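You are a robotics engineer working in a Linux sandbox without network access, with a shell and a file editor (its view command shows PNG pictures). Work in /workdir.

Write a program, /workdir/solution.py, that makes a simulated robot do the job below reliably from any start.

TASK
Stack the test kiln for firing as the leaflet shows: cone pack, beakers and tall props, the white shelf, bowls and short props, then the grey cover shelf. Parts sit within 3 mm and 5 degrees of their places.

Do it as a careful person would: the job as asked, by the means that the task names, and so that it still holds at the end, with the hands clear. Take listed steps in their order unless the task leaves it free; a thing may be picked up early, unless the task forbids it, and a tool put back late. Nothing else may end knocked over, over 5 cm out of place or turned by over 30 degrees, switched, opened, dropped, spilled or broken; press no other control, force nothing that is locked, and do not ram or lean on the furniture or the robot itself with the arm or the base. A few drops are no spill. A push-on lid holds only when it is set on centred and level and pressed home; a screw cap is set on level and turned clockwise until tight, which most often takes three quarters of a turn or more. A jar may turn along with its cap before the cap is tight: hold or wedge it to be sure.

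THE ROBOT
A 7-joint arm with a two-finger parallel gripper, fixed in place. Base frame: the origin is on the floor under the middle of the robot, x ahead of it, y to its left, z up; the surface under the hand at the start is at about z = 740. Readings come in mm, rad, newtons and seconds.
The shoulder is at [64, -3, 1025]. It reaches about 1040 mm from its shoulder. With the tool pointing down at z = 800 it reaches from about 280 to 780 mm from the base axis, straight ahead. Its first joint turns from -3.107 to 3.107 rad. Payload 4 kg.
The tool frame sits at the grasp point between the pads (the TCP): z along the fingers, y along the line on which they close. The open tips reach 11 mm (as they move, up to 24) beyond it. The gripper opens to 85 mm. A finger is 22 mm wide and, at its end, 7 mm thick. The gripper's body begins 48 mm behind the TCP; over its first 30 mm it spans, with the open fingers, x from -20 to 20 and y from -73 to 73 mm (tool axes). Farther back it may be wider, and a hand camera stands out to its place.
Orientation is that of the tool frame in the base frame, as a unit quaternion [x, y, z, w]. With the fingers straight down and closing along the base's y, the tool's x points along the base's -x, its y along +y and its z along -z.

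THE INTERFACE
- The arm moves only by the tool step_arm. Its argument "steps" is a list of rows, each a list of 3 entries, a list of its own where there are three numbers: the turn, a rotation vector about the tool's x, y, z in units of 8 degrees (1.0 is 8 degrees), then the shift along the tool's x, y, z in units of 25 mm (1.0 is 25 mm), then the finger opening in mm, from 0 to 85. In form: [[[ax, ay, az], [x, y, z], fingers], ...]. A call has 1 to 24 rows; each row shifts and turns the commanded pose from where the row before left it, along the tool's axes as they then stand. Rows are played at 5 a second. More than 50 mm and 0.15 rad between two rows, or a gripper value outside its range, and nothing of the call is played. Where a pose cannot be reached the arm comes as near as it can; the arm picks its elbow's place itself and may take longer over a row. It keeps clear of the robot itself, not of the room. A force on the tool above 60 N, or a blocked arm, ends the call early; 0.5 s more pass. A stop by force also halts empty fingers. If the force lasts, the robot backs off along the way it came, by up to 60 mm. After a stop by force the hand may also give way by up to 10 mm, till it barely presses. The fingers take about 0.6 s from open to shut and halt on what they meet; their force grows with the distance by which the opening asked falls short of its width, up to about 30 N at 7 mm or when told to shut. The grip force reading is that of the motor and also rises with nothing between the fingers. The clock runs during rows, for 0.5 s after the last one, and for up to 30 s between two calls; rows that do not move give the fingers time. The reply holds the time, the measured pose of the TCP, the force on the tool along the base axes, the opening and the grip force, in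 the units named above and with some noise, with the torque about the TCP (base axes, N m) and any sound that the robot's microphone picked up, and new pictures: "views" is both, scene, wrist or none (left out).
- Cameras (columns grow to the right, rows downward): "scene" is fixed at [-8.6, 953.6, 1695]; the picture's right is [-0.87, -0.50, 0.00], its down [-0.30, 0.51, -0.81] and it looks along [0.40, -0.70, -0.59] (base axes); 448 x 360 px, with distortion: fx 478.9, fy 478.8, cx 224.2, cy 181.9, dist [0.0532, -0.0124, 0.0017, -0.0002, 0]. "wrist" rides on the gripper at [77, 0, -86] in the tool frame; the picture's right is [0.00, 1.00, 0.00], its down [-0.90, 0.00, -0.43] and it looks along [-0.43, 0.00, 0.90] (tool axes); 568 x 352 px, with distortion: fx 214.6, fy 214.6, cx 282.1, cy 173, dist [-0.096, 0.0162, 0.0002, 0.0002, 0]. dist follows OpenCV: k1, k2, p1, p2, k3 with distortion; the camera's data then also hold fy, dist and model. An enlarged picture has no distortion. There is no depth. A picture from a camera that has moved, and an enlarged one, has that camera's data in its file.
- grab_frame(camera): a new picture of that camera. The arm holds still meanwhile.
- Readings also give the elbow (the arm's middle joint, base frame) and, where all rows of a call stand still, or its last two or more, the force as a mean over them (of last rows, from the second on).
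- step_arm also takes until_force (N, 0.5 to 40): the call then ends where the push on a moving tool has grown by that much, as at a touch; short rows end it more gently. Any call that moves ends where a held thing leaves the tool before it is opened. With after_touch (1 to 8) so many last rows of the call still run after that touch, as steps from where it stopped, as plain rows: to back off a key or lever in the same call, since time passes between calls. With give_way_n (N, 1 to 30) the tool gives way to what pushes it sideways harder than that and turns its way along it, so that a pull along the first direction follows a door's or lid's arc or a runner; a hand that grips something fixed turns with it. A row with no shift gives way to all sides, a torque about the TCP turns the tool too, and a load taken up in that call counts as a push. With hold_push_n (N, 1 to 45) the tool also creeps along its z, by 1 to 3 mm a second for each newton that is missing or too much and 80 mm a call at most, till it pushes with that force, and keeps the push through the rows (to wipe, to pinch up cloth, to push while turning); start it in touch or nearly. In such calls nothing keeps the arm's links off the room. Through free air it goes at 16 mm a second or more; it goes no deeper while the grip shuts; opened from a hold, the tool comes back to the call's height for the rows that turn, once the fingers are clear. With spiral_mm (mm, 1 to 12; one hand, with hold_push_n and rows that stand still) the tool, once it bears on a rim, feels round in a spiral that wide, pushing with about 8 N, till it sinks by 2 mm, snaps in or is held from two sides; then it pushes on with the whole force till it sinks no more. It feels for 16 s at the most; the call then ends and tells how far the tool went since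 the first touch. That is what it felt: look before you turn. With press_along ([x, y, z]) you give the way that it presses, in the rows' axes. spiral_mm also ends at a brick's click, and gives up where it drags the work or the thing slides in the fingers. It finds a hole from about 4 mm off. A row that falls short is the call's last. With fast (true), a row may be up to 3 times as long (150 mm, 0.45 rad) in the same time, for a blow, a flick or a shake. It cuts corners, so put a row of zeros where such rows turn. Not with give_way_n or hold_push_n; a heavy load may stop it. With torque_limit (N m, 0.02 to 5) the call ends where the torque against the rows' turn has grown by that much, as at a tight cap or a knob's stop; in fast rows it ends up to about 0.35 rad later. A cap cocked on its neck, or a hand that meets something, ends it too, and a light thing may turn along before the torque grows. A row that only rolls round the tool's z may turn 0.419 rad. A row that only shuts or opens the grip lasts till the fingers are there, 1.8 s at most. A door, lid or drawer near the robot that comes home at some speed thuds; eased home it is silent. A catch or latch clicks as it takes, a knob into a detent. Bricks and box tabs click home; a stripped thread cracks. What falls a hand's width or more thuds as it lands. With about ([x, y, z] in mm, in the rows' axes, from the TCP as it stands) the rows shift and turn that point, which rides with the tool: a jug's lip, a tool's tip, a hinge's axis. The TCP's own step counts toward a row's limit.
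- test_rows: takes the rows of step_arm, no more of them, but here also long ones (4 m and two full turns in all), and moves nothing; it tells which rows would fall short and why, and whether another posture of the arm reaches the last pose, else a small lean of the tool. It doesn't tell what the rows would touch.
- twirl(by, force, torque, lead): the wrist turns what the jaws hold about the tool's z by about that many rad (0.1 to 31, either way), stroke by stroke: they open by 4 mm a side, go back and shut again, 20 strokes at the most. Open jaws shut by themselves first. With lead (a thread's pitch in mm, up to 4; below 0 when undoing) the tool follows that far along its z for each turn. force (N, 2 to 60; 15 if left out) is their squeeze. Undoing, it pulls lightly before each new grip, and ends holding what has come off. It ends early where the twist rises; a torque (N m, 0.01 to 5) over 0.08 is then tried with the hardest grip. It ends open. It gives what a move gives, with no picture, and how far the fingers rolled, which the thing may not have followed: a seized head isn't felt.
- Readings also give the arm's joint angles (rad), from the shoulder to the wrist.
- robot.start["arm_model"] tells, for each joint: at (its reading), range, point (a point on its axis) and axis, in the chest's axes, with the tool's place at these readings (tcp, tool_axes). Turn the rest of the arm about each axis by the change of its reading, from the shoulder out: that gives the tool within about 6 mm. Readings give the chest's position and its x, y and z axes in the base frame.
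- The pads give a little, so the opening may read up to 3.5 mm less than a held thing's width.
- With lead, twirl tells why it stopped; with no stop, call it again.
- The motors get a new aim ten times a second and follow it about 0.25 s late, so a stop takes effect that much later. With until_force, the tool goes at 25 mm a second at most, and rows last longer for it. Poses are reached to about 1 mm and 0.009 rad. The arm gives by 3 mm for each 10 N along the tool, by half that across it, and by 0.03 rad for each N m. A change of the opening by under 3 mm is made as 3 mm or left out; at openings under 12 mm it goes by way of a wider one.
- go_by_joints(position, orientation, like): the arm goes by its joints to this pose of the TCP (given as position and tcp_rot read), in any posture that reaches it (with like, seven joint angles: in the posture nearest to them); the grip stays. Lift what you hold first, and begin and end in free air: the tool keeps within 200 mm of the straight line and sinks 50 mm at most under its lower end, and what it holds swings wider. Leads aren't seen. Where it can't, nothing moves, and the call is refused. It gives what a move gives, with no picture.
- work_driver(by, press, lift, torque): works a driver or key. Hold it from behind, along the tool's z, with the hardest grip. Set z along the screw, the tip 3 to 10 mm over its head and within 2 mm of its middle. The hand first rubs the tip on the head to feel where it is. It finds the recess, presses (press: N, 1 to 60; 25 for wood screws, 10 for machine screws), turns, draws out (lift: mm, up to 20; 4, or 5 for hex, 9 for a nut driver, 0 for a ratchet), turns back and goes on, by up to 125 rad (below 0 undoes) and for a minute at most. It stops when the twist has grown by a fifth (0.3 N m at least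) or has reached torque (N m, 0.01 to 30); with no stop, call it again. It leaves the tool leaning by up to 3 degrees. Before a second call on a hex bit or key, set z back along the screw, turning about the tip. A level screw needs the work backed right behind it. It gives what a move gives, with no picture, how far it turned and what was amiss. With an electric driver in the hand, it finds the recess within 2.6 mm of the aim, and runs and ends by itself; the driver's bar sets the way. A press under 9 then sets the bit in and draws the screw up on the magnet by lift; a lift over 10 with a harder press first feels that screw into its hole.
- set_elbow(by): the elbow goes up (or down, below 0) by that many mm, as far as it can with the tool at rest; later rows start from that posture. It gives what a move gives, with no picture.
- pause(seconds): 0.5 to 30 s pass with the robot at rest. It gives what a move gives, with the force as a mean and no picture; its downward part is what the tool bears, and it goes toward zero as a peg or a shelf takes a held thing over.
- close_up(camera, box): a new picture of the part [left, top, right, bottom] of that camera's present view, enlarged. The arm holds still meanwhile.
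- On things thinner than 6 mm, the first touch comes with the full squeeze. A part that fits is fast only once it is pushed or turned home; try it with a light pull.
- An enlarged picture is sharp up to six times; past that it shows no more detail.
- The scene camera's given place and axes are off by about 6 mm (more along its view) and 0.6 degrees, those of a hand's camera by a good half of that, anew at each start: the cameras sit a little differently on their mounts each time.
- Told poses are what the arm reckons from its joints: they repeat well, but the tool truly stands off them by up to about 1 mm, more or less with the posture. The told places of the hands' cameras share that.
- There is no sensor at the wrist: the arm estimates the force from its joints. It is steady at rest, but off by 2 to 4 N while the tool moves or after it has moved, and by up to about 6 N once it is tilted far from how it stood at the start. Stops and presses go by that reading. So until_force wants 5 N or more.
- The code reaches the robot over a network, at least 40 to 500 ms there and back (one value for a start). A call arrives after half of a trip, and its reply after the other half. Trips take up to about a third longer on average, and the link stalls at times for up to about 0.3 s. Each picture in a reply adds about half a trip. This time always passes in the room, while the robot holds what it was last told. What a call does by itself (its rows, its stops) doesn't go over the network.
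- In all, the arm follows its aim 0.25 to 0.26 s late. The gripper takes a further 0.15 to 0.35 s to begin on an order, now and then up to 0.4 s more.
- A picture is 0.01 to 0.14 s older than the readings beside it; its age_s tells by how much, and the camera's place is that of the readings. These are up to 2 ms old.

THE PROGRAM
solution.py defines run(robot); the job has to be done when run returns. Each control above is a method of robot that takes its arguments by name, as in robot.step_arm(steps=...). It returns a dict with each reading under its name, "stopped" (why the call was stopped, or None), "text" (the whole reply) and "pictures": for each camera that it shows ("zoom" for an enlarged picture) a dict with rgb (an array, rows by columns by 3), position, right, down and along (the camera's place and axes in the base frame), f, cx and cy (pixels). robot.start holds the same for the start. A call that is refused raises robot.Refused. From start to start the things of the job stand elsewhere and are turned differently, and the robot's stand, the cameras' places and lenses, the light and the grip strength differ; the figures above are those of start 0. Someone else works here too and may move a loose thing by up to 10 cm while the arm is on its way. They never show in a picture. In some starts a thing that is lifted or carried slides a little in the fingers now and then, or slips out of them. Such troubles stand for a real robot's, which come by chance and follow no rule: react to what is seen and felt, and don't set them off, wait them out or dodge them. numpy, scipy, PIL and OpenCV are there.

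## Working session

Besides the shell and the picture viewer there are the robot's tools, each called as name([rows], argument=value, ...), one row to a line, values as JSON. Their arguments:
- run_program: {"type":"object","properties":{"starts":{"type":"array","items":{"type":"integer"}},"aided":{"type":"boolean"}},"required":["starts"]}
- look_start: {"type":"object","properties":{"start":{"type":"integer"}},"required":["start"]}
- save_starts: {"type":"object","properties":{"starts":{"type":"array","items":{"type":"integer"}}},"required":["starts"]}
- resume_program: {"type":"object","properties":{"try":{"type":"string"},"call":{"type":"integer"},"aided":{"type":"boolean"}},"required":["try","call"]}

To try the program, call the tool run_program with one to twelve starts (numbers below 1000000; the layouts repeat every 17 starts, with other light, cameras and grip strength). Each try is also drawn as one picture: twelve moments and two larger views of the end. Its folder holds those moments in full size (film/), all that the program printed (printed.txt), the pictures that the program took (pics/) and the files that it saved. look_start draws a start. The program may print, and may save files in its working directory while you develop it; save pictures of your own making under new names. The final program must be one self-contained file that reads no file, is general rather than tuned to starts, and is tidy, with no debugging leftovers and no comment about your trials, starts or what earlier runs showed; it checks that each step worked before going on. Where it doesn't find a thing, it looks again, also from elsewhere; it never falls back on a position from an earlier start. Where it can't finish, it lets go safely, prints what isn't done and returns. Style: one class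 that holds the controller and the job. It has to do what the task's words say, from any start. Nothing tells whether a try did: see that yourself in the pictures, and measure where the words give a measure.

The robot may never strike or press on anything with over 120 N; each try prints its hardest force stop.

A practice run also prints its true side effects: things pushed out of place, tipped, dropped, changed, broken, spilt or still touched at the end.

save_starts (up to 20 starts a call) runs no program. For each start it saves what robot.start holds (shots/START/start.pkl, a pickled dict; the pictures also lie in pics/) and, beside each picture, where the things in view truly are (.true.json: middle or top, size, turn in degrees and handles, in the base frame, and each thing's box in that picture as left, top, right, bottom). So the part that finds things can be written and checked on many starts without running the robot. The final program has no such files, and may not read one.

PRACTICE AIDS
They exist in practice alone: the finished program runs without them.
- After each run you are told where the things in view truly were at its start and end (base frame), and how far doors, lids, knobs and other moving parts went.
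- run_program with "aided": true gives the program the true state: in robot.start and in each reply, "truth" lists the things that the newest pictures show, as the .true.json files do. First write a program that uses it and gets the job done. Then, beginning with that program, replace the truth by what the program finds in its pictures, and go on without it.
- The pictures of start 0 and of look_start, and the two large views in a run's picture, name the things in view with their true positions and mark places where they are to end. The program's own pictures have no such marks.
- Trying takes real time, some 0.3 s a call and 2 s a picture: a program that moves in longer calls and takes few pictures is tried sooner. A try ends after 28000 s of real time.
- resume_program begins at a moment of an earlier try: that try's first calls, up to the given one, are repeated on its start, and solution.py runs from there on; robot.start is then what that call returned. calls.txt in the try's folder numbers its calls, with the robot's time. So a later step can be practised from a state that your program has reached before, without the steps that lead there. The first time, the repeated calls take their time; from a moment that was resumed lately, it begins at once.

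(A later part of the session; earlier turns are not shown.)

run_program(starts=[67,79,80,81,82,83,84,85,86,87,88,89], aided=true)

```text
start 67: the program ran to its end; ended at 499 s after 278 calls; force stops 0; side effects: none; picture: runs/023_start67/film.png
truly, at the start (base frame, mm): tall kiln prop middle [578.0, -98.0, 777.0], turned -26.0 degrees; tall kiln prop middle [797.0, 106.0, 777.0], turned 52.0 degrees; tall kiln prop middle [534.0, 568.0, 777.0], turned -148.0 degrees; short kiln prop middle [656.0, -275.0, 765.0], turned 75.0 degrees; short kiln prop middle [413.0, 44.0, 765.0], turned 151.0 degrees; short kiln prop middle [577.0, -249.0, 765.0], turned -84.0 degrees; white kiln shelf middle [706.0, 449.0, 774.0], turned -56.0 degrees; grey cover shelf middle [743.0, -117.0, 771.0], turned -92.0 degrees; blue beaker middle [508.0, 445.0, 769.0], turned -50.0 degrees; small pink bowl middle [360.0, -38.0, 756.0], turned -2.0 degrees; green beaker middle [414.0, 228.0, 769.0], turned 2.0 degrees; small pink bowl middle [490.0, -97.0, 756.0], turned 139.0 degrees; yellow beaker middle [428.0, 346.0, 769.0], turned -107.0 degrees; small pink bowl middle [472.0, -202.0, 756.0], turned -107.0 degrees; cone pack middle [684.0, -377.0, 763.0], turned 71.0 degrees; shelf rest middle [743.0, -117.0, 755.0], turned -92.0 degrees
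truly, at the end (base frame, mm): tall kiln prop middle [602.0, 186.0, 837.0], turned 14.0 degrees; tall kiln prop middle [717.0, 120.0, 837.0], turned 51.0 degrees; tall kiln prop middle [603.0, 54.0, 837.0], turned 152.0 degrees; short kiln prop middle [602.0, 55.0, 908.0], turned 105.0 degrees; short kiln prop middle [716.0, 120.0, 908.0], turned 152.0 degrees; short kiln prop middle [603.0, 187.0, 908.0], turned -34.0 degrees; white kiln shelf middle [641.0, 120.0, 878.0], turned -90.0 degrees; grey cover shelf middle [641.0, 120.0, 934.0], turned -90.0 degrees; blue beaker middle [576.0, 121.0, 829.0], turned -80.0 degrees; small pink bowl middle [572.0, 122.0, 899.0], turned 19.0 degrees; green beaker middle [673.0, 65.0, 829.0], turned -38.0 degrees; small pink bowl middle [675.0, 180.0, 899.0], turned 148.0 degrees; yellow beaker middle [671.0, 175.0, 829.0], turned -127.0 degrees; small pink bowl middle [675.0, 61.0, 899.0], turned -64.0 degrees
The kiln is stacked.

start 79: the program ran to its end; ended at 614 s after 315 calls; force stops 0; side effects: none; picture: runs/023_start79/film.png
truly, at the start (base frame, mm): tall kiln prop middle [560.0, 121.0, 777.0], turned -151.0 degrees; tall kiln prop middle [405.0, 96.0, 777.0], turned -132.0 degrees; tall kiln prop middle [816.0, -91.0, 777.0], turned -46.0 degrees; short kiln prop middle [458.0, -115.0, 765.0], turned 145.0 degrees; short kiln prop middle [604.0, -417.0, 765.0], turned -55.0 degrees; short kiln prop middle [512.0, -340.0, 765.0], turned 128.0 degrees; white kiln shelf middle [744.0, 139.0, 774.0], turned -104.0 degrees; grey cover shelf middle [741.0, -429.0, 771.0], turned -96.0 degrees; blue beaker middle [570.0, 45.0, 769.0], turned -128.0 degrees; small pink bowl middle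 [463.0, -475.0, 756.0], turned 95.0 degrees; green beaker middle [432.0, -50.0, 769.0], turned -139.0 degrees; small pink bowl middle [455.0, -639.0, 756.0], turned -28.0 degrees; yellow beaker middle [495.0, 274.0, 769.0], turned -103.0 degrees; small pink bowl middle [622.0, -589.0, 756.0], turned 165.0 degrees; cone pack middle [398.0, -275.0, 763.0], turned -119.0 degrees
truly, at the end (base frame, mm): tall kiln prop middle [602.0, -114.0, 837.0], turned 179.0 degrees; tall kiln prop middle [603.0, -245.0, 837.0], turned 178.0 degrees; short kiln prop middle [604.0, -246.0, 908.0], turned -45.0 degrees; short kiln prop middle [603.0, -115.0, 908.0], turned 159.0 degrees; white kiln shelf middle [641.0, -180.0, 878.0], turned -90.0 degrees; grey cover shelf middle [642.0, -180.0, 934.0], turned -90.0 degrees; blue beaker middle [577.0, -180.0, 829.0], turned -118.0 degrees; small pink bowl middle [675.0, -120.0, 899.0], turned 134.0 degrees; green beaker middle [672.0, -235.0, 829.0], turned -108.0 degrees; small pink bowl middle [675.0, -240.0, 899.0], turned 12.0 degrees; yellow beaker middle [673.0, -124.0, 829.0], turned -123.0 degrees; small pink bowl middle [572.0, -181.0, 899.0], turned -165.0 degrees; cone pack middle [640.0, -180.0, 823.0], turned -90.0 degrees
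The kiln is stacked.

start 80: the program ran to its end; ended at 511 s after 286 calls; force stops 0; side effects: none; picture: runs/023_start80/film.png
truly, at the start (base frame, mm): tall kiln prop middle [459.0, -88.0, 777.0], turned 136.0 degrees; tall kiln prop middle [513.0, 156.0, 777.0], turned 95.0 degrees; tall kiln prop middle [519.0, 329.0, 777.0], turned 83.0 degrees; short kiln prop middle [619.0, -272.0, 765.0], turned -27.0 degrees; short kiln prop middle [527.0, -226.0, 765.0], turned -30.0 degrees; white kiln shelf middle [757.0, 315.0, 774.0], turned -89.0 degrees; grey cover shelf middle [765.0, -245.0, 771.0], turned -90.0 degrees; blue beaker middle [394.0, -85.0, 769.0], turned -134.0 degrees; small pink bowl middle [619.0, -450.0, 756.0], turned -82.0 degrees; green beaker middle [437.0, 156.0, 769.0], turned 5.0 degrees; small pink bowl middle [580.0, -155.0, 756.0], turned -143.0 degrees; yellow beaker middle [471.0, 43.0, 769.0], turned -40.0 degrees; small pink bowl middle [405.0, -293.0, 756.0], turned 170.0 degrees; cone pack middle [595.0, -322.0, 763.0], turned -173.0 degrees
truly, at the end (base frame, mm): tall kiln prop middle [603.0, 86.0, 837.0], turned 165.0 degrees; tall kiln prop middle [603.0, -46.0, 837.0], turned 21.0 degrees; short kiln prop middle [619.0, -272.0, 765.0], turned -27.0 degrees; short kiln prop middle [527.0, -226.0, 765.0], turned -30.0 degrees; white kiln shelf middle [641.0, 20.0, 878.0], turned -90.0 degrees; grey cover shelf middle [765.0, -245.0, 771.0], turned -90.0 degrees; blue beaker middle [576.0, 20.0, 829.0], turned -125.0 degrees; small pink bowl middle [675.0, -40.0, 899.0], turned -41.0 degrees; small pink bowl middle [676.0, 80.0, 899.0], turned -71.0 degrees; yellow beaker middle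 [673.0, 76.0, 829.0], turned -40.0 degrees; small pink bowl middle [573.0, 20.0, 899.0], turned -149.0 degrees; cone pack middle [641.0, 21.0, 823.0], turned -90.0 degrees
Not finished: the hand finds no way to take the short prop. Not in place: short prop, short prop, short prop, grey shelf.

start 81: the program ran to its end; ended at 537 s after 299 calls; force stops 0; side effects: none; picture: runs/023_start81/film.png
truly, at the start (base frame, mm): tall kiln prop middle [606.0, 286.0, 777.0], turned 69.0 degrees; tall kiln prop middle [433.0, 261.0, 777.0], turned 168.0 degrees; tall kiln prop middle [604.0, 493.0, 777.0], turned -27.0 degrees; short kiln prop middle [428.0, -190.0, 765.0], turned -99.0 degrees; short kiln prop middle [790.0, 123.0, 765.0], turned 58.0 degrees; short kiln prop middle [531.0, -80.0, 765.0], turned -151.0 degrees; white kiln shelf middle [760.0, 398.0, 774.0], turned -86.0 degrees; grey cover shelf middle [741.0, -108.0, 771.0], turned -95.0 degrees; blue beaker middle [505.0, 345.0, 769.0], turned -92.0 degrees; small pink bowl middle [474.0, -65.0, 756.0], turned 0.0 degrees; green beaker middle [451.0, 61.0, 769.0], turned 97.0 degrees; small pink bowl middle [565.0, -387.0, 756.0], turned 118.0 degrees; yellow beaker middle [586.0, 347.0, 769.0], turned -168.0 degrees; small pink bowl middle [588.0, -234.0, 756.0], turned -162.0 degrees; cone pack middle [685.0, -281.0, 763.0], turned 68.0 degrees
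truly, at the end (base frame, mm): tall kiln prop middle [717.0, 121.0, 837.0], turned 10.0 degrees; tall kiln prop middle [603.0, 186.0, 837.0], turned 158.0 degrees; tall kiln prop middle [603.0, 54.0, 837.0], turned -78.0 degrees; short kiln prop middle [604.0, 54.0, 908.0], turned -61.0 degrees; short kiln prop middle [717.0, 121.0, 908.0], turned 68.0 degrees; short kiln prop middle [602.0, 186.0, 908.0], turned -123.0 degrees; white kiln shelf middle [641.0, 120.0, 878.0], turned -90.0 degrees; grey cover shelf middle [641.0, 120.0, 934.0], turned -89.0 degrees; blue beaker middle [576.0, 120.0, 829.0], turned -122.0 degrees; small pink bowl middle [675.0, 179.0, 899.0], turned 9.0 degrees; green beaker middle [672.0, 65.0, 829.0], turned 77.0 degrees; small pink bowl middle [675.0, 61.0, 899.0], turned 167.0 degrees; yellow beaker middle [672.0, 176.0, 829.0], turned 142.0 degrees; small pink bowl middle [573.0, 120.0, 899.0], turned -124.0 degrees
The kiln is stacked.

start 82: the program ran to its end; ended at 553 s after 315 calls; force stops 0; side effects: none; picture: runs/023_start82/film.png
truly, at the start (base frame, mm): tall kiln prop middle [477.0, 244.0, 777.0], turned 32.0 degrees; tall kiln prop middle [571.0, 396.0, 777.0], turned 122.0 degrees; tall kiln prop middle [758.0, 144.0, 777.0], turned -99.0 degrees; short kiln prop middle [461.0, -100.0, 765.0], turned -2.0 degrees; short kiln prop middle [810.0, -43.0, 765.0], turned 85.0 degrees; short kiln prop middle [577.0, -302.0, 765.0], turned -34.0 degrees; white kiln shelf middle [764.0, 299.0, 774.0], turned -91.0 degrees; grey cover shelf middle [765.0, -245.0, 771.0], turned -90.0 degrees; blue beaker middle [548.0, 258.0, 769.0], turned 25.0 degrees; small pink bowl middle [504.0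, -180.0, 756.0], turned 107.0 degrees; green beaker middle [513.0, 448.0, 769.0], turned 86.0 degrees; small pink bowl middle [335.0, -206.0, 756.0], turned -89.0 degrees; yellow beaker middle [471.0, 161.0, 769.0], turned 157.0 degrees; small pink bowl middle [469.0, -399.0, 756.0], turned 145.0 degrees; cone pack middle [634.0, -360.0, 763.0], turned -62.0 degrees
truly, at the end (base frame, mm): tall kiln prop middle [602.0, 86.0, 837.0], turned 20.0 degrees; tall kiln prop middle [603.0, -46.0, 837.0], turned 71.0 degrees; short kiln prop middle [603.0, 85.0, 908.0], turned 17.0 degrees; short kiln prop middle [602.0, -47.0, 908.0], turned -13.0 degrees; white kiln shelf middle [640.0, 19.0, 878.0], turned -90.0 degrees; grey cover shelf middle [641.0, 19.0, 934.0], turned -91.0 degrees; blue beaker middle [577.0, 21.0, 829.0], turned -4.0 degrees; small pink bowl middle [675.0, 79.0, 899.0], turned 126.0 degrees; green beaker middle [673.0, -34.0, 829.0], turned 63.0 degrees; small pink bowl middle [572.0, 20.0, 899.0], turned -49.0 degrees; yellow beaker middle [672.0, 76.0, 829.0], turned 116.0 degrees; small pink bowl middle [675.0, -40.0, 899.0], turned -167.0 degrees
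The kiln is stacked.

start 83: the program ran to its end; ended at 652 s after 308 calls; force stops 0; side effects: none; picture: runs/023_start83/film.png
truly, at the start (base frame, mm): tall kiln prop middle [463.0, 215.0, 777.0], turned 2.0 degrees; tall kiln prop middle [412.0, -100.0, 777.0], turned -61.0 degrees; tall kiln prop middle [333.0, 27.0, 777.0], turned 148.0 degrees; short kiln prop middle [584.0, -338.0, 765.0], turned 102.0 degrees; short kiln prop middle [592.0, -393.0, 765.0], turned -160.0 degrees; short kiln prop middle [570.0, -488.0, 765.0], turned 44.0 degrees; white kiln shelf middle [765.0, 85.0, 774.0], turned -90.0 degrees; grey cover shelf middle [758.0, -396.0, 771.0], turned -95.0 degrees; blue beaker middle [599.0, 4.0, 769.0], turned -31.0 degrees; small pink bowl middle [794.0, -140.0, 756.0], turned -2.0 degrees; green beaker middle [561.0, 105.0, 769.0], turned -44.0 degrees; small pink bowl middle [461.0, -248.0, 756.0], turned -47.0 degrees; yellow beaker middle [643.0, 265.0, 769.0], turned -68.0 degrees; small pink bowl middle [618.0, -581.0, 756.0], turned -163.0 degrees; shelf rest middle [765.0, 85.0, 755.0], turned -90.0 degrees
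truly, at the end (base frame, mm): tall kiln prop middle [603.0, -246.0, 837.0], turned -58.0 degrees; tall kiln prop middle [603.0, -114.0, 837.0], turned 120.0 degrees; short kiln prop middle [604.0, -114.0, 908.0], turned -129.0 degrees; short kiln prop middle [603.0, -246.0, 908.0], turned 63.0 degrees; white kiln shelf middle [641.0, -180.0, 878.0], turned -90.0 degrees; grey cover shelf middle [642.0, -180.0, 934.0], turned -90.0 degrees; blue beaker middle [577.0, -180.0, 829.0], turned -30.0 degrees; small pink bowl middle [573.0, -180.0, 899.0], turned -32.0 degrees; green beaker middle [673.0, -235.0, 829.0], turned -59.0 degrees; small pink bowl middle [675.0, -120.0, 899.0], turned -37.0 degrees; yellow beaker middle [673.0, -125.0, 829.0], turned -74.0 degrees; small pink bowl middle [675.0, -239.0, 899.0], turned -130.0 degrees; cone pack middle [640.0, -180.0, 823.0], turned -90.0 degrees
The kiln is stacked.

start 84: the program ran to its end; ended at 563 s after 288 calls; force stops 0; side effects: none; picture: runs/023_start84/film.png
truly, at the start (base frame, mm): tall kiln prop middle [578.0, -98.0, 777.0], turned -26.0 degrees; tall kiln prop middle [797.0, 106.0, 777.0], turned 52.0 degrees; tall kiln prop middle [534.0, 568.0, 777.0], turned -148.0 degrees; short kiln prop middle [656.0, -275.0, 765.0], turned 75.0 degrees; short kiln prop middle [413.0, 44.0, 765.0], turned 151.0 degrees; short kiln prop middle [577.0, -249.0, 765.0], turned -84.0 degrees; white kiln shelf middle [706.0, 449.0, 774.0], turned -56.0 degrees; grey cover shelf middle [743.0, -117.0, 771.0], turned -92.0 degrees; blue beaker middle [508.0, 445.0, 769.0], turned -50.0 degrees; small pink bowl middle [360.0, -38.0, 756.0], turned -2.0 degrees; green beaker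 middle [414.0, 228.0, 769.0], turned 2.0 degrees; small pink bowl middle [490.0, -97.0, 756.0], turned 139.0 degrees; yellow beaker middle [428.0, 346.0, 769.0], turned -107.0 degrees; small pink bowl middle [472.0, -202.0, 756.0], turned -107.0 degrees; cone pack middle [684.0, -377.0, 763.0], turned 71.0 degrees; shelf rest middle [743.0, -117.0, 755.0], turned -92.0 degrees
truly, at the end (base frame, mm): tall kiln prop middle [602.0, 186.0, 837.0], turned 14.0 degrees; tall kiln prop middle [717.0, 121.0, 837.0], turned 51.0 degrees; tall kiln prop middle [602.0, 54.0, 837.0], turned 152.0 degrees; short kiln prop middle [603.0, 55.0, 908.0], turned 105.0 degrees; short kiln prop middle [716.0, 122.0, 908.0], turned 153.0 degrees; short kiln prop middle [602.0, 186.0, 908.0], turned -33.0 degrees; white kiln shelf middle [640.0, 121.0, 878.0], turned -90.0 degrees; grey cover shelf middle [641.0, 120.0, 934.0], turned -89.0 degrees; blue beaker middle [577.0, 120.0, 829.0], turned -80.0 degrees; small pink bowl middle [572.0, 121.0, 899.0], turned 19.0 degrees; green beaker middle [672.0, 65.0, 829.0], turned -49.0 degrees; small pink bowl middle [675.0, 180.0, 899.0], turned 146.0 degrees; yellow beaker middle [672.0, 176.0, 829.0], turned -127.0 degrees; small pink bowl middle [676.0, 62.0, 899.0], turned -65.0 degrees; cone pack middle [640.0, 121.0, 823.0], turned -90.0 degrees
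The kiln is stacked.

start 85: the program ran to its end; ended at 572 s after 299 calls; force stops 0; side effects: none; picture: runs/023_start85/film.png
truly, at the start (base frame, mm): tall kiln prop middle [477.0, 63.0, 777.0], turned -116.0 degrees; tall kiln prop middle [389.0, 96.0, 777.0], turned 32.0 degrees; tall kiln prop middle [556.0, 294.0, 777.0], turned 29.0 degrees; short kiln prop middle [460.0, -246.0, 765.0], turned 52.0 degrees; short kiln prop middle [565.0, -323.0, 765.0], turned 157.0 degrees; short kiln prop middle [795.0, -143.0, 765.0], turned -11.0 degrees; white kiln shelf middle [761.0, 224.0, 774.0], turned -95.0 degrees; grey cover shelf middle [765.0, -345.0, 771.0], turned -90.0 degrees; blue beaker middle [380.0, 188.0, 769.0], turned -5.0 degrees; small pink bowl middle [534.0, -239.0, 756.0], turned 86.0 degrees; green beaker middle [436.0, -103.0, 769.0], turned 58.0 degrees; small pink bowl middle [417.0, -435.0, 756.0], turned 83.0 degrees; yellow beaker middle [617.0, 171.0, 769.0], turned 167.0 degrees; small pink bowl middle [535.0, -467.0, 756.0], turned -162.0 degrees; cone pack middle [381.0, -277.0, 763.0], turned 100.0 degrees
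truly, at the end (base frame, mm): tall kiln prop middle [602.0, -146.0, 837.0], turned -20.0 degrees; short kiln prop middle [603.0, -14.0, 908.0], turned -174.0 degrees; short kiln prop middle [603.0, -145.0, 908.0], turned -2.0 degrees; white kiln shelf middle [641.0, -80.0, 878.0], turned -91.0 degrees; grey cover shelf middle [642.0, -80.0, 934.0], turned -90.0 degrees; blue beaker middle [577.0, -79.0, 829.0], turned -54.0 degrees; small pink bowl middle [676.0, -21.0, 899.0], turned 65.0 degrees; green beaker middle [672.0, -136.0, 829.0], turned 38.0 degrees; small pink bowl middle [675.0, -139.0, 899.0], turned 134.0 degrees; yellow beaker middle [672.0, -25.0, 829.0], turned 157.0 degrees; small pink bowl middle [572.0, -80.0, 899.0], turned -141.0 degrees
The kiln is stacked.

start 86: the program ran to its end; ended at 492 s after 272 calls; force stops 0; side effects: none; picture: runs/023_start86/film.png
truly, at the start (base frame, mm): tall kiln prop middle [844.0, 91.0, 777.0], turned 141.0 degrees; tall kiln prop middle [473.0, 334.0, 777.0], turned -158.0 degrees; tall kiln prop middle [601.0, 428.0, 777.0], turned 78.0 degrees; short kiln prop middle [496.0, -208.0, 765.0], turned -71.0 degrees; short kiln prop middle [652.0, -382.0, 765.0], turned -148.0 degrees; short kiln prop middle [438.0, 18.0, 765.0], turned -92.0 degrees; white kiln shelf middle [740.0, 281.0, 774.0], turned -79.0 degrees; grey cover shelf middle [763.0, -194.0, 771.0], turned -88.0 degrees; blue beaker middle [577.0, 275.0, 769.0], turned 113.0 degrees; small pink bowl middle [625.0, -134.0, 756.0], turned -98.0 degrees; green beaker middle [485.0, 123.0, 769.0], turned -20.0 degrees; small pink bowl middle [541.0, -146.0, 756.0], turned 3.0 degrees; yellow beaker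 middle [461.0, 408.0, 769.0], turned 109.0 degrees; small pink bowl middle [574.0, -349.0, 756.0], turned 83.0 degrees; cone pack middle [495.0, -263.0, 763.0], turned 19.0 degrees
truly, at the end (base frame, mm): tall kiln prop middle [717.0, 70.0, 837.0], turned 131.0 degrees; tall kiln prop middle [602.0, 136.0, 837.0], turned -178.0 degrees; tall kiln prop middle [602.0, 4.0, 837.0], turned 27.0 degrees; short kiln prop middle [601.0, 136.0, 908.0], turned -29.0 degrees; short kiln prop middle [602.0, 4.0, 908.0], turned -145.0 degrees; white kiln shelf middle [640.0, 70.0, 878.0], turned -90.0 degrees; grey cover shelf middle [640.0, 71.0, 934.0], turned -90.0 degrees; blue beaker middle [576.0, 70.0, 829.0], turned 92.0 degrees; small pink bowl middle [675.0, 130.0, 899.0], turned -58.0 degrees; green beaker middle [673.0, 15.0, 829.0], turned -20.0 degrees; small pink bowl middle [571.0, 70.0, 899.0], turned 21.0 degrees; yellow beaker middle [672.0, 126.0, 829.0], turned 69.0 degrees; small pink bowl middle [675.0, 11.0, 899.0], turned 121.0 degrees
The kiln is stacked.

start 87: the program ran to its end; ended at 466 s after 269 calls; force stops 0; side effects: none; picture: runs/023_start87/film.png
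truly, at the start (base frame, mm): tall kiln prop middle [410.0, 295.0, 777.0], turned 157.0 degrees; tall kiln prop middle [496.0, 389.0, 777.0], turned 127.0 degrees; tall kiln prop middle [604.0, 366.0, 777.0], turned 179.0 degrees; short kiln prop middle [521.0, -34.0, 765.0], turned 110.0 degrees; short kiln prop middle [629.0, -165.0, 765.0], turned 142.0 degrees; short kiln prop middle [632.0, -304.0, 765.0], turned 162.0 degrees; white kiln shelf middle [756.0, 390.0, 774.0], turned -89.0 degrees; grey cover shelf middle [765.0, -145.0, 771.0], turned -90.0 degrees; blue beaker middle [485.0, 275.0, 769.0], turned 139.0 degrees; small pink bowl middle [805.0, 36.0, 756.0], turned -106.0 degrees; green beaker middle [598.0, 269.0, 769.0], turned -25.0 degrees; small pink bowl middle [466.0, 186.0, 756.0], turned 29.0 degrees; yellow beaker middle [363.0, 470.0, 769.0], turned 163.0 degrees; small pink bowl middle [588.0, -235.0, 756.0], turned -150.0 degrees; cone pack middle [359.0, -113.0, 763.0], turned -81.0 degrees
truly, at the end (base frame, mm): tall kiln prop middle [602.0, 187.0, 837.0], turned 146.0 degrees; tall kiln prop middle [603.0, 55.0, 837.0], turned 86.0 degrees; tall kiln prop middle [716.0, 121.0, 837.0], turned 148.0 degrees; short kiln prop middle [717.0, 121.0, 908.0], turned 120.0 degrees; short kiln prop middle [603.0, 186.0, 908.0], turned 172.0 degrees; short kiln prop middle [603.0, 55.0, 908.0], turned -168.0 degrees; white kiln shelf middle [640.0, 120.0, 878.0], turned -90.0 degrees; grey cover shelf middle [642.0, 121.0, 934.0], turned -90.0 degrees; blue beaker middle [576.0, 120.0, 829.0], turned 119.0 degrees; small pink bowl middle [572.0, 121.0, 899.0], turned -87.0 degrees; green beaker middle [672.0, 65.0, 829.0], turned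 -136.0 degrees; small pink bowl middle [674.0, 180.0, 899.0], turned 8.0 degrees; yellow beaker middle [672.0, 176.0, 829.0], turned 123.0 degrees; small pink bowl middle [674.0, 62.0, 899.0], turned -138.0 degrees
The kiln is stacked.

start 88: the program ran to its end; ended at 469 s after 296 calls; force stops 0; side effects: none; picture: runs/023_start88/film.png
truly, at the start (base frame, mm): tall kiln prop middle [802.0, -115.0, 777.0], turned 72.0 degrees; tall kiln prop middle [471.0, 150.0, 777.0], turned 129.0 degrees; tall kiln prop middle [526.0, 66.0, 777.0], turned 77.0 degrees; short kiln prop middle [433.0, -459.0, 765.0], turned -39.0 degrees; short kiln prop middle [602.0, -361.0, 765.0], turned 70.0 degrees; short kiln prop middle [414.0, -402.0, 765.0], turned -175.0 degrees; white kiln shelf middle [749.0, 35.0, 774.0], turned -97.0 degrees; grey cover shelf middle [744.0, -432.0, 771.0], turned -88.0 degrees; blue beaker middle [431.0, -140.0, 769.0], turned 69.0 degrees; small pink bowl middle [538.0, -374.0, 756.0], turned 103.0 degrees; green beaker middle [510.0, 253.0, 769.0], turned 120.0 degrees; small pink bowl middle [402.0, -260.0, 756.0], turned -92.0 degrees; yellow beaker middle [505.0, -12.0, 769.0], turned 124.0 degrees; small pink bowl middle [499.0, -468.0, 756.0], turned 117.0 degrees; cone pack middle [596.0, -647.0, 763.0], turned 169.0 degrees; shelf rest middle [749.0, 35.0, 755.0], turned -97.0 degrees
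truly, at the end (base frame, mm): tall kiln prop middle [602.0, -246.0, 837.0], turned 78.0 degrees; tall kiln prop middle [603.0, -114.0, 837.0], turned 48.0 degrees; short kiln prop middle [602.0, -246.0, 908.0], turned -9.0 degrees; short kiln prop middle [603.0, -114.0, 908.0], turned -136.0 degrees; white kiln shelf middle [641.0, -180.0, 878.0], turned -90.0 degrees; grey cover shelf middle [642.0, -180.0, 934.0], turned -90.0 degrees; blue beaker middle [577.0, -180.0, 829.0], turned 69.0 degrees; small pink bowl middle [676.0, -121.0, 899.0], turned 113.0 degrees; green beaker middle [673.0, -235.0, 829.0], turned 70.0 degrees; small pink bowl middle [573.0, -179.0, 899.0], turned -68.0 degrees; yellow beaker middle [673.0, -124.0, 829.0], turned 115.0 degrees; small pink bowl middle [674.0, -240.0, 899.0], turned 126.0 degrees; cone pack middle [640.0, -180.0, 823.0], turned -90.0 degrees
The kiln is stacked.

start 89: the program ran to its end; ended at 530 s after 266 calls; force stops 0; side effects: none; picture: runs/023_start89/film.png
truly, at the start (base frame, mm): tall kiln prop middle [474.0, -114.0, 777.0], turned -95.0 degrees; tall kiln prop middle [495.0, 306.0, 777.0], turned 53.0 degrees; tall kiln prop middle [671.0, 354.0, 777.0], turned -92.0 degrees; short kiln prop middle [690.0, -474.0, 765.0], turned 4.0 degrees; short kiln prop middle [523.0, -351.0, 765.0], turned -111.0 degrees; short kiln prop middle [386.0, -213.0, 765.0], turned -142.0 degrees; white kiln shelf middle [711.0, 161.0, 774.0], turned -91.0 degrees; grey cover shelf middle [736.0, -312.0, 771.0], turned -90.0 degrees; blue beaker middle [455.0, 157.0, 769.0], turned -89.0 degrees; small pink bowl middle [530.0, 132.0, 756.0], turned -1.0 degrees; green beaker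 middle [544.0, 215.0, 769.0], turned 123.0 degrees; small pink bowl middle [595.0, -375.0, 756.0], turned 49.0 degrees; yellow beaker middle [436.0, -33.0, 769.0], turned 163.0 degrees; small pink bowl middle [637.0, -564.0, 756.0], turned 125.0 degrees; cone pack middle [550.0, -294.0, 763.0], turned -22.0 degrees
truly, at the end (base frame, mm): tall kiln prop middle [602.0, -15.0, 837.0], turned 13.0 degrees; tall kiln prop middle [603.0, -146.0, 837.0], turned -142.0 degrees; short kiln prop middle [603.0, -146.0, 908.0], turned 22.0 degrees; short kiln prop middle [603.0, -15.0, 908.0], turned -71.0 degrees; white kiln shelf middle [641.0, -80.0, 878.0], turned -90.0 degrees; grey cover shelf middle [641.0, -81.0, 934.0], turned -90.0 degrees; blue beaker middle [576.0, -80.0, 829.0], turned -118.0 degrees; small pink bowl middle [675.0, -21.0, 899.0], turned -31.0 degrees; green beaker middle [673.0, -136.0, 829.0], turned 73.0 degrees; small pink bowl middle [573.0, -80.0, 899.0], turned 78.0 degrees; yellow beaker middle [673.0, -24.0, 829.0], turned -176.0 degrees; small pink bowl middle [675.0, -139.0, 899.0], turned 165.0 degrees
The kiln is stacked.
```

```bash
cd /workdir; ls; ls runs | tail -20; cat runs/023_start80/log.txt | tail -60; cat runs/023_start80/printed.txt | tail
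```

```text
clean_019.py
dev
dev_bak_015b
dev_bak_018
pics
runs
sheet.py
shots
solution.py
start0
v
019_start75
019_start76
019_start77
019_start78
020_start67
020_start74
021_start67
022_start67
023_start67
023_start79
023_start80
023_start81
023_start82
023_start83
023_start84
023_start85
023_start86
023_start87
023_start88
023_start89
  156 admit False green beaker [ 706.  -162.   740.1] tilt 0 yaw 0 like 0.00/2.9
  160 update inspect tall prop like 0.98/2.0 moved [0.5 0.5 0. ] turned [0. 0. 0.] | fit-true [1.8 0.8 0.1] tilt 0 yaw 135.0
  164 update inspect green beaker like 0.91/2.0 moved [-0.1  0.4  0. ] turned [0. 0. 0.] | fit-true [1.7 0.  0.1] tilt 0 yaw -28.0
164 t=299.7 CARRY green beaker [641.7 -38.  800.1] tilt 0 yaw 0 -> [673.7 -35.  800.1] tilt 0
  167 update approach green beaker like 0.91/1.0 moved [ 0.2 -0.3  0. ] turned [0. 0. 0.] | fit-true [ 1.9 -0.2  0.1] tilt 0 yaw -28.0
  170 shut w=45.2 hand [-50.4  -0.1   5.2] F=[-2.9, -1.7, 1.3]
  174 held measure_held green beaker like 0.84/0.0 moved [ 0.6 -0.6 -0.2] turned [-0.7  0.3  0. ] | fit-true [ 1.8 -0.1 -0.6] tilt 1 yaw 23.0
  175 down off [-0.4  0.1 -0.4] F=[-0.6, -0.8, 1.2] hand [0.  1.  5.3] J3=-0.569
  178 update carry green beaker like 0.83/1.0 moved [ 0.3 -0.1  0. ] turned [0. 0. 0.] | fit-true [ 2.  -0.1  0.1] tilt 0 yaw 23.0
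178 t=322.3 CARRY tall prop [460.8 -87.2 740.1] tilt 0 yaw 0 -> [603.7  86.3 800.1] tilt 0
  181 update approach tall prop like 0.95/1.0 moved [-0.1 -0.3  0. ] turned [0. 0. 0.] | fit-true [1.7 0.5 0.1] tilt 0 yaw 135.0
  184 shut w=24.8 hand [-9.9 -0.   0. ] F=[-2.0, -0.6, 1.0]
  188 held measure_held tall prop like 0.91/0.0 moved [-0.3 -0.7 -0.5] turned [-0.1 -0.1 -0. ] | fit-true [ 1.1 -0.2 -0.9] tilt 0 yaw 165.0
  189 down off [ 0.9 -0.7  0.1] F=[-0.8, -2.0, -0.7] hand [20.2 -0.2  0.2] J3=-0.667
  192 update carry tall prop like 0.93/0.9 moved [0.9 0.  0. ] turned [0. 0. 0.] | fit-true [1.6 0.3 0.1] tilt 0 yaw 165.0
192 t=344.8 CARRY tall prop [520.7 329.6 740.1] tilt 0 yaw 0 -> [603.7 -45.4 800.1] tilt 0
  195 update approach tall prop like 0.95/1.0 moved [-0.1 -0.2  0. ] turned [0. 0. 0.] | fit-true [1.5 0.4 0.1] tilt 0 yaw 83.0
  198 shut w=25.5 hand [39.9  0.1  0. ] F=[-1.5, -3.1, 2.6]
  202 held measure_held tall prop like 0.87/0.0 moved [ 0.3  0.7 -0.5] turned [ 0.1 -0.3 -0. ] | fit-true [ 0.6  0.2 -0.7] tilt 0 yaw 23.0
  203 down off [ 0.5 -0.5  0.3] F=[-0.6, -0.7, 1.4] hand [-20.1  -0.1   0.1] J3=-0.513
  206 update carry tall prop like 0.91/0.9 moved [ 0.5 -0.8  0. ] turned [0. 0. 0.] | fit-true [ 1.3 -0.2  0.1] tilt 0 yaw 21.0
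  213 update check_stack cone pack like 0.84/2.7 moved [-0.   0.2  0. ] turned [0.  0.  0.1] | fit-true [1.7 0.  0.1] tilt 0 yaw -90.0
  213 update check_stack blue beaker like 0.83/2.8 moved [-0.  0.  0.] turned [0. 0. 0.] | fit-true [ 2.2 -0.1  0.1] tilt 0 yaw -125.0
  213 update check_stack yellow beaker like 0.94/3.0 moved [0.2 0.  0. ] turned [0. 0. 0.] | fit-true [1.3 0.2 0.1] tilt 0 yaw -40.0
  213 update check_stack tall prop like 0.92/2.6 moved [0.3 0.  0. ] turned [0. 0. 0.] | fit-true [1.4 0.4 0.1] tilt 0 yaw 75.0
  213 update check_stack tall prop like 0.93/2.6 moved [-0.2 -0.1  0. ] turned [0. 0. 0.] | fit-true [ 1.1 -0.2  0.1] tilt 0 yaw 21.0
  213 update check_stack tall prop like 0.93/2.6 moved [ 0.  -0.3  0. ] turned [0. 0. 0.] | fit-true [ 1.6 -0.   0.1] tilt 0 yaw 165.0
  213 update check_stack green beaker like 0.81/3.0 moved [-0.  -0.3  0. ] turned [0. 0. 0.] | fit-true [ 2.  -0.4  0.1] tilt 0 yaw 23.0
213 t=383.6 CARRY white shelf [758.3 314.8 770.1] tilt 0 yaw 1 -> [641.7  20.4 874.1] tilt 0
  216 update approach white shelf like 0.90/0.5 moved [-0.1  1.2  0. ] turned [0.  0.  0.3] | fit-true [1.2 1.  0.6] tilt 0 yaw -89.0
  219 shut w=16.0 hand [ 1.  -0.  17.6] F=[-1.6, -2.5, 2.0]
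  223 held measure_held white shelf like 0.87/0.0 moved [-0.3  0.4 -1.3] turned [ 0.  -0.2 -0.1] | fit-true [ 1.2  0.8 -1.3] tilt 0 yaw -90.0
  224 down off [ 0.5 -0.5 -0.6] F=[0.2, -0.8, -4.1] hand [-0.3  0.1 17.2] J3=0.145
  227 update carry white shelf like 0.83/0.5 moved [ 0.8 -0.3  0. ] turned [ 0.  -0.  -0.3] | fit-true [1.5 0.2 0.6] tilt 0 yaw -90.0
227 t=407.8 CARRY bowl [ 582.2 -154.6  740.1] tilt 0 yaw 0 -> [676.5  79.7 883.1] tilt 0
  230 update approach bowl like 0.93/1.0 moved [-0.6 -0.3  0. ] turned [0. 0. 0.] | fit-true [1.6 0.1 0.1] tilt 0 yaw -143.0
  234 shut w=44.9 hand [-79.9   0.1  -5.2] F=[-0.7, -0.6, 0.1]
  238 held measure_held bowl like 0.91/0.0 moved [ 0.3  0.2 -1.5] turned [ 0.   0.9 -0. ] | fit-true [ 0.4  0.3 -1. ] tilt 1 yaw -68.0
  239 down off [-0.   0.1 -0.3] F=[-1.5, -0.8, 1.3] hand [ 0.1 -0.2 -4.2] J3=0.18
  242 update carry bowl like 0.90/1.0 moved [1.6 0.4 0. ] turned [0. 0. 0.] | fit-true [2.1 0.1 0.1] tilt 0 yaw -70.0
242 t=434.5 CARRY bowl [678.1  80.1 883.1] tilt 0 yaw 80 -> [676.5  79.7 883.1] tilt 0
  245 update approach bowl like 0.81/1.0 moved [-0.2  0.1  0. ] turned [0. 0. 0.] | fit-true [1.9 0.1 0.1] tilt 0 yaw -70.0
  248 shut w=43.5 hand [-0.   0.3  0. ] F=[-2.3, -2.8, 0.6]
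  252 held measure_held bowl like 0.90/0.0 moved [-0.6  0.3 -1. ] turned [ 0.   0.2 -0. ] | fit-true [ 0.9  0.1 -1.6] tilt 1 yaw -70.0
  253 down off [ 0.4  0.6 -0.4] F=[-2.4, 0.7, 2.3] hand [0.  0.3 0. ] J3=0.171
  256 update carry bowl like 0.88/1.0 moved [0.9 0.5 0. ] turned [0. 0. 0.] | fit-true [1.4 0.2 0.1] tilt 0 yaw -71.0
256 t=452.8 CARRY bowl [ 408.1 -292.3  740.1] tilt 0 yaw 0 -> [573.5  20.5 883.1] tilt 0
  259 update approach bowl like 0.92/1.0 moved [-1.4 -0.8  0. ] turned [0. 0. 0.] | fit-true [ 1.7 -0.   0.1] tilt 0 yaw 170.0
  262 shut w=44.5 hand [-40.2  -0.4   0.2] F=[-1.9, -1.1, 4.2]
  266 held measure_held bowl like 0.91/0.0 moved [-0.9  0.2 -1.5] turned [ 0.1  0.3 -0. ] | fit-true [ 0.8 -0.2 -1.5] tilt 1 yaw -150.0
  267 down off [-0.3 -0.1 -0.1] F=[-2.2, -0.2, 0.0] hand [ 0.2 -0.3  0.1] J3=0.15
  270 update carry bowl like 0.88/1.0 moved [1.  0.3 0. ] turned [0. 0. 0.] | fit-true [1.5 0.7 0.1] tilt 0 yaw -149.0
270 t=477.6 CARRY bowl [ 621.1 -448.8  740.1] tilt 0 yaw 0 -> [676.3 -39.2 883.1] tilt 0
  273 update approach bowl like 0.95/1.0 moved [-0.6 -0.6  0. ] turned [0. 0. 0.] | fit-true [1.5 0.6 0.1] tilt 0 yaw -82.0
  276 shut w=44.5 hand [-40.3   0.2   5.1] F=[0.8, -1.2, 0.7]
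  280 held measure_held bowl like 0.90/0.0 moved [ 0.3 -0.  -0.8] turned [-0.1  0.3  0. ] | fit-true [ 1.  -0.1 -1.1] tilt 0 yaw -41.0
  281 down off [ 0.3 -0.5 -0.6] F=[-2.0, -1.6, 0.9] hand [-0.  -0.1  5.5] J3=0.18
  284 update carry bowl like 0.83/1.0 moved [ 0.7 -0.1  0. ] turned [0. 0. 0.] | fit-true [2.  0.8 0.1] tilt 0 yaw -41.0
   POSTURE 286 go_by_joints [0.0, 0.368, 0.119, 0.97, -0.044, 1.799, 0.038]
real 477 cpu 43 kiln [641.7  20.4 800.1]
Not finished: the hand finds no way to take the short prop. Not in place: short prop, short prop, short prop, grey shelf.
```

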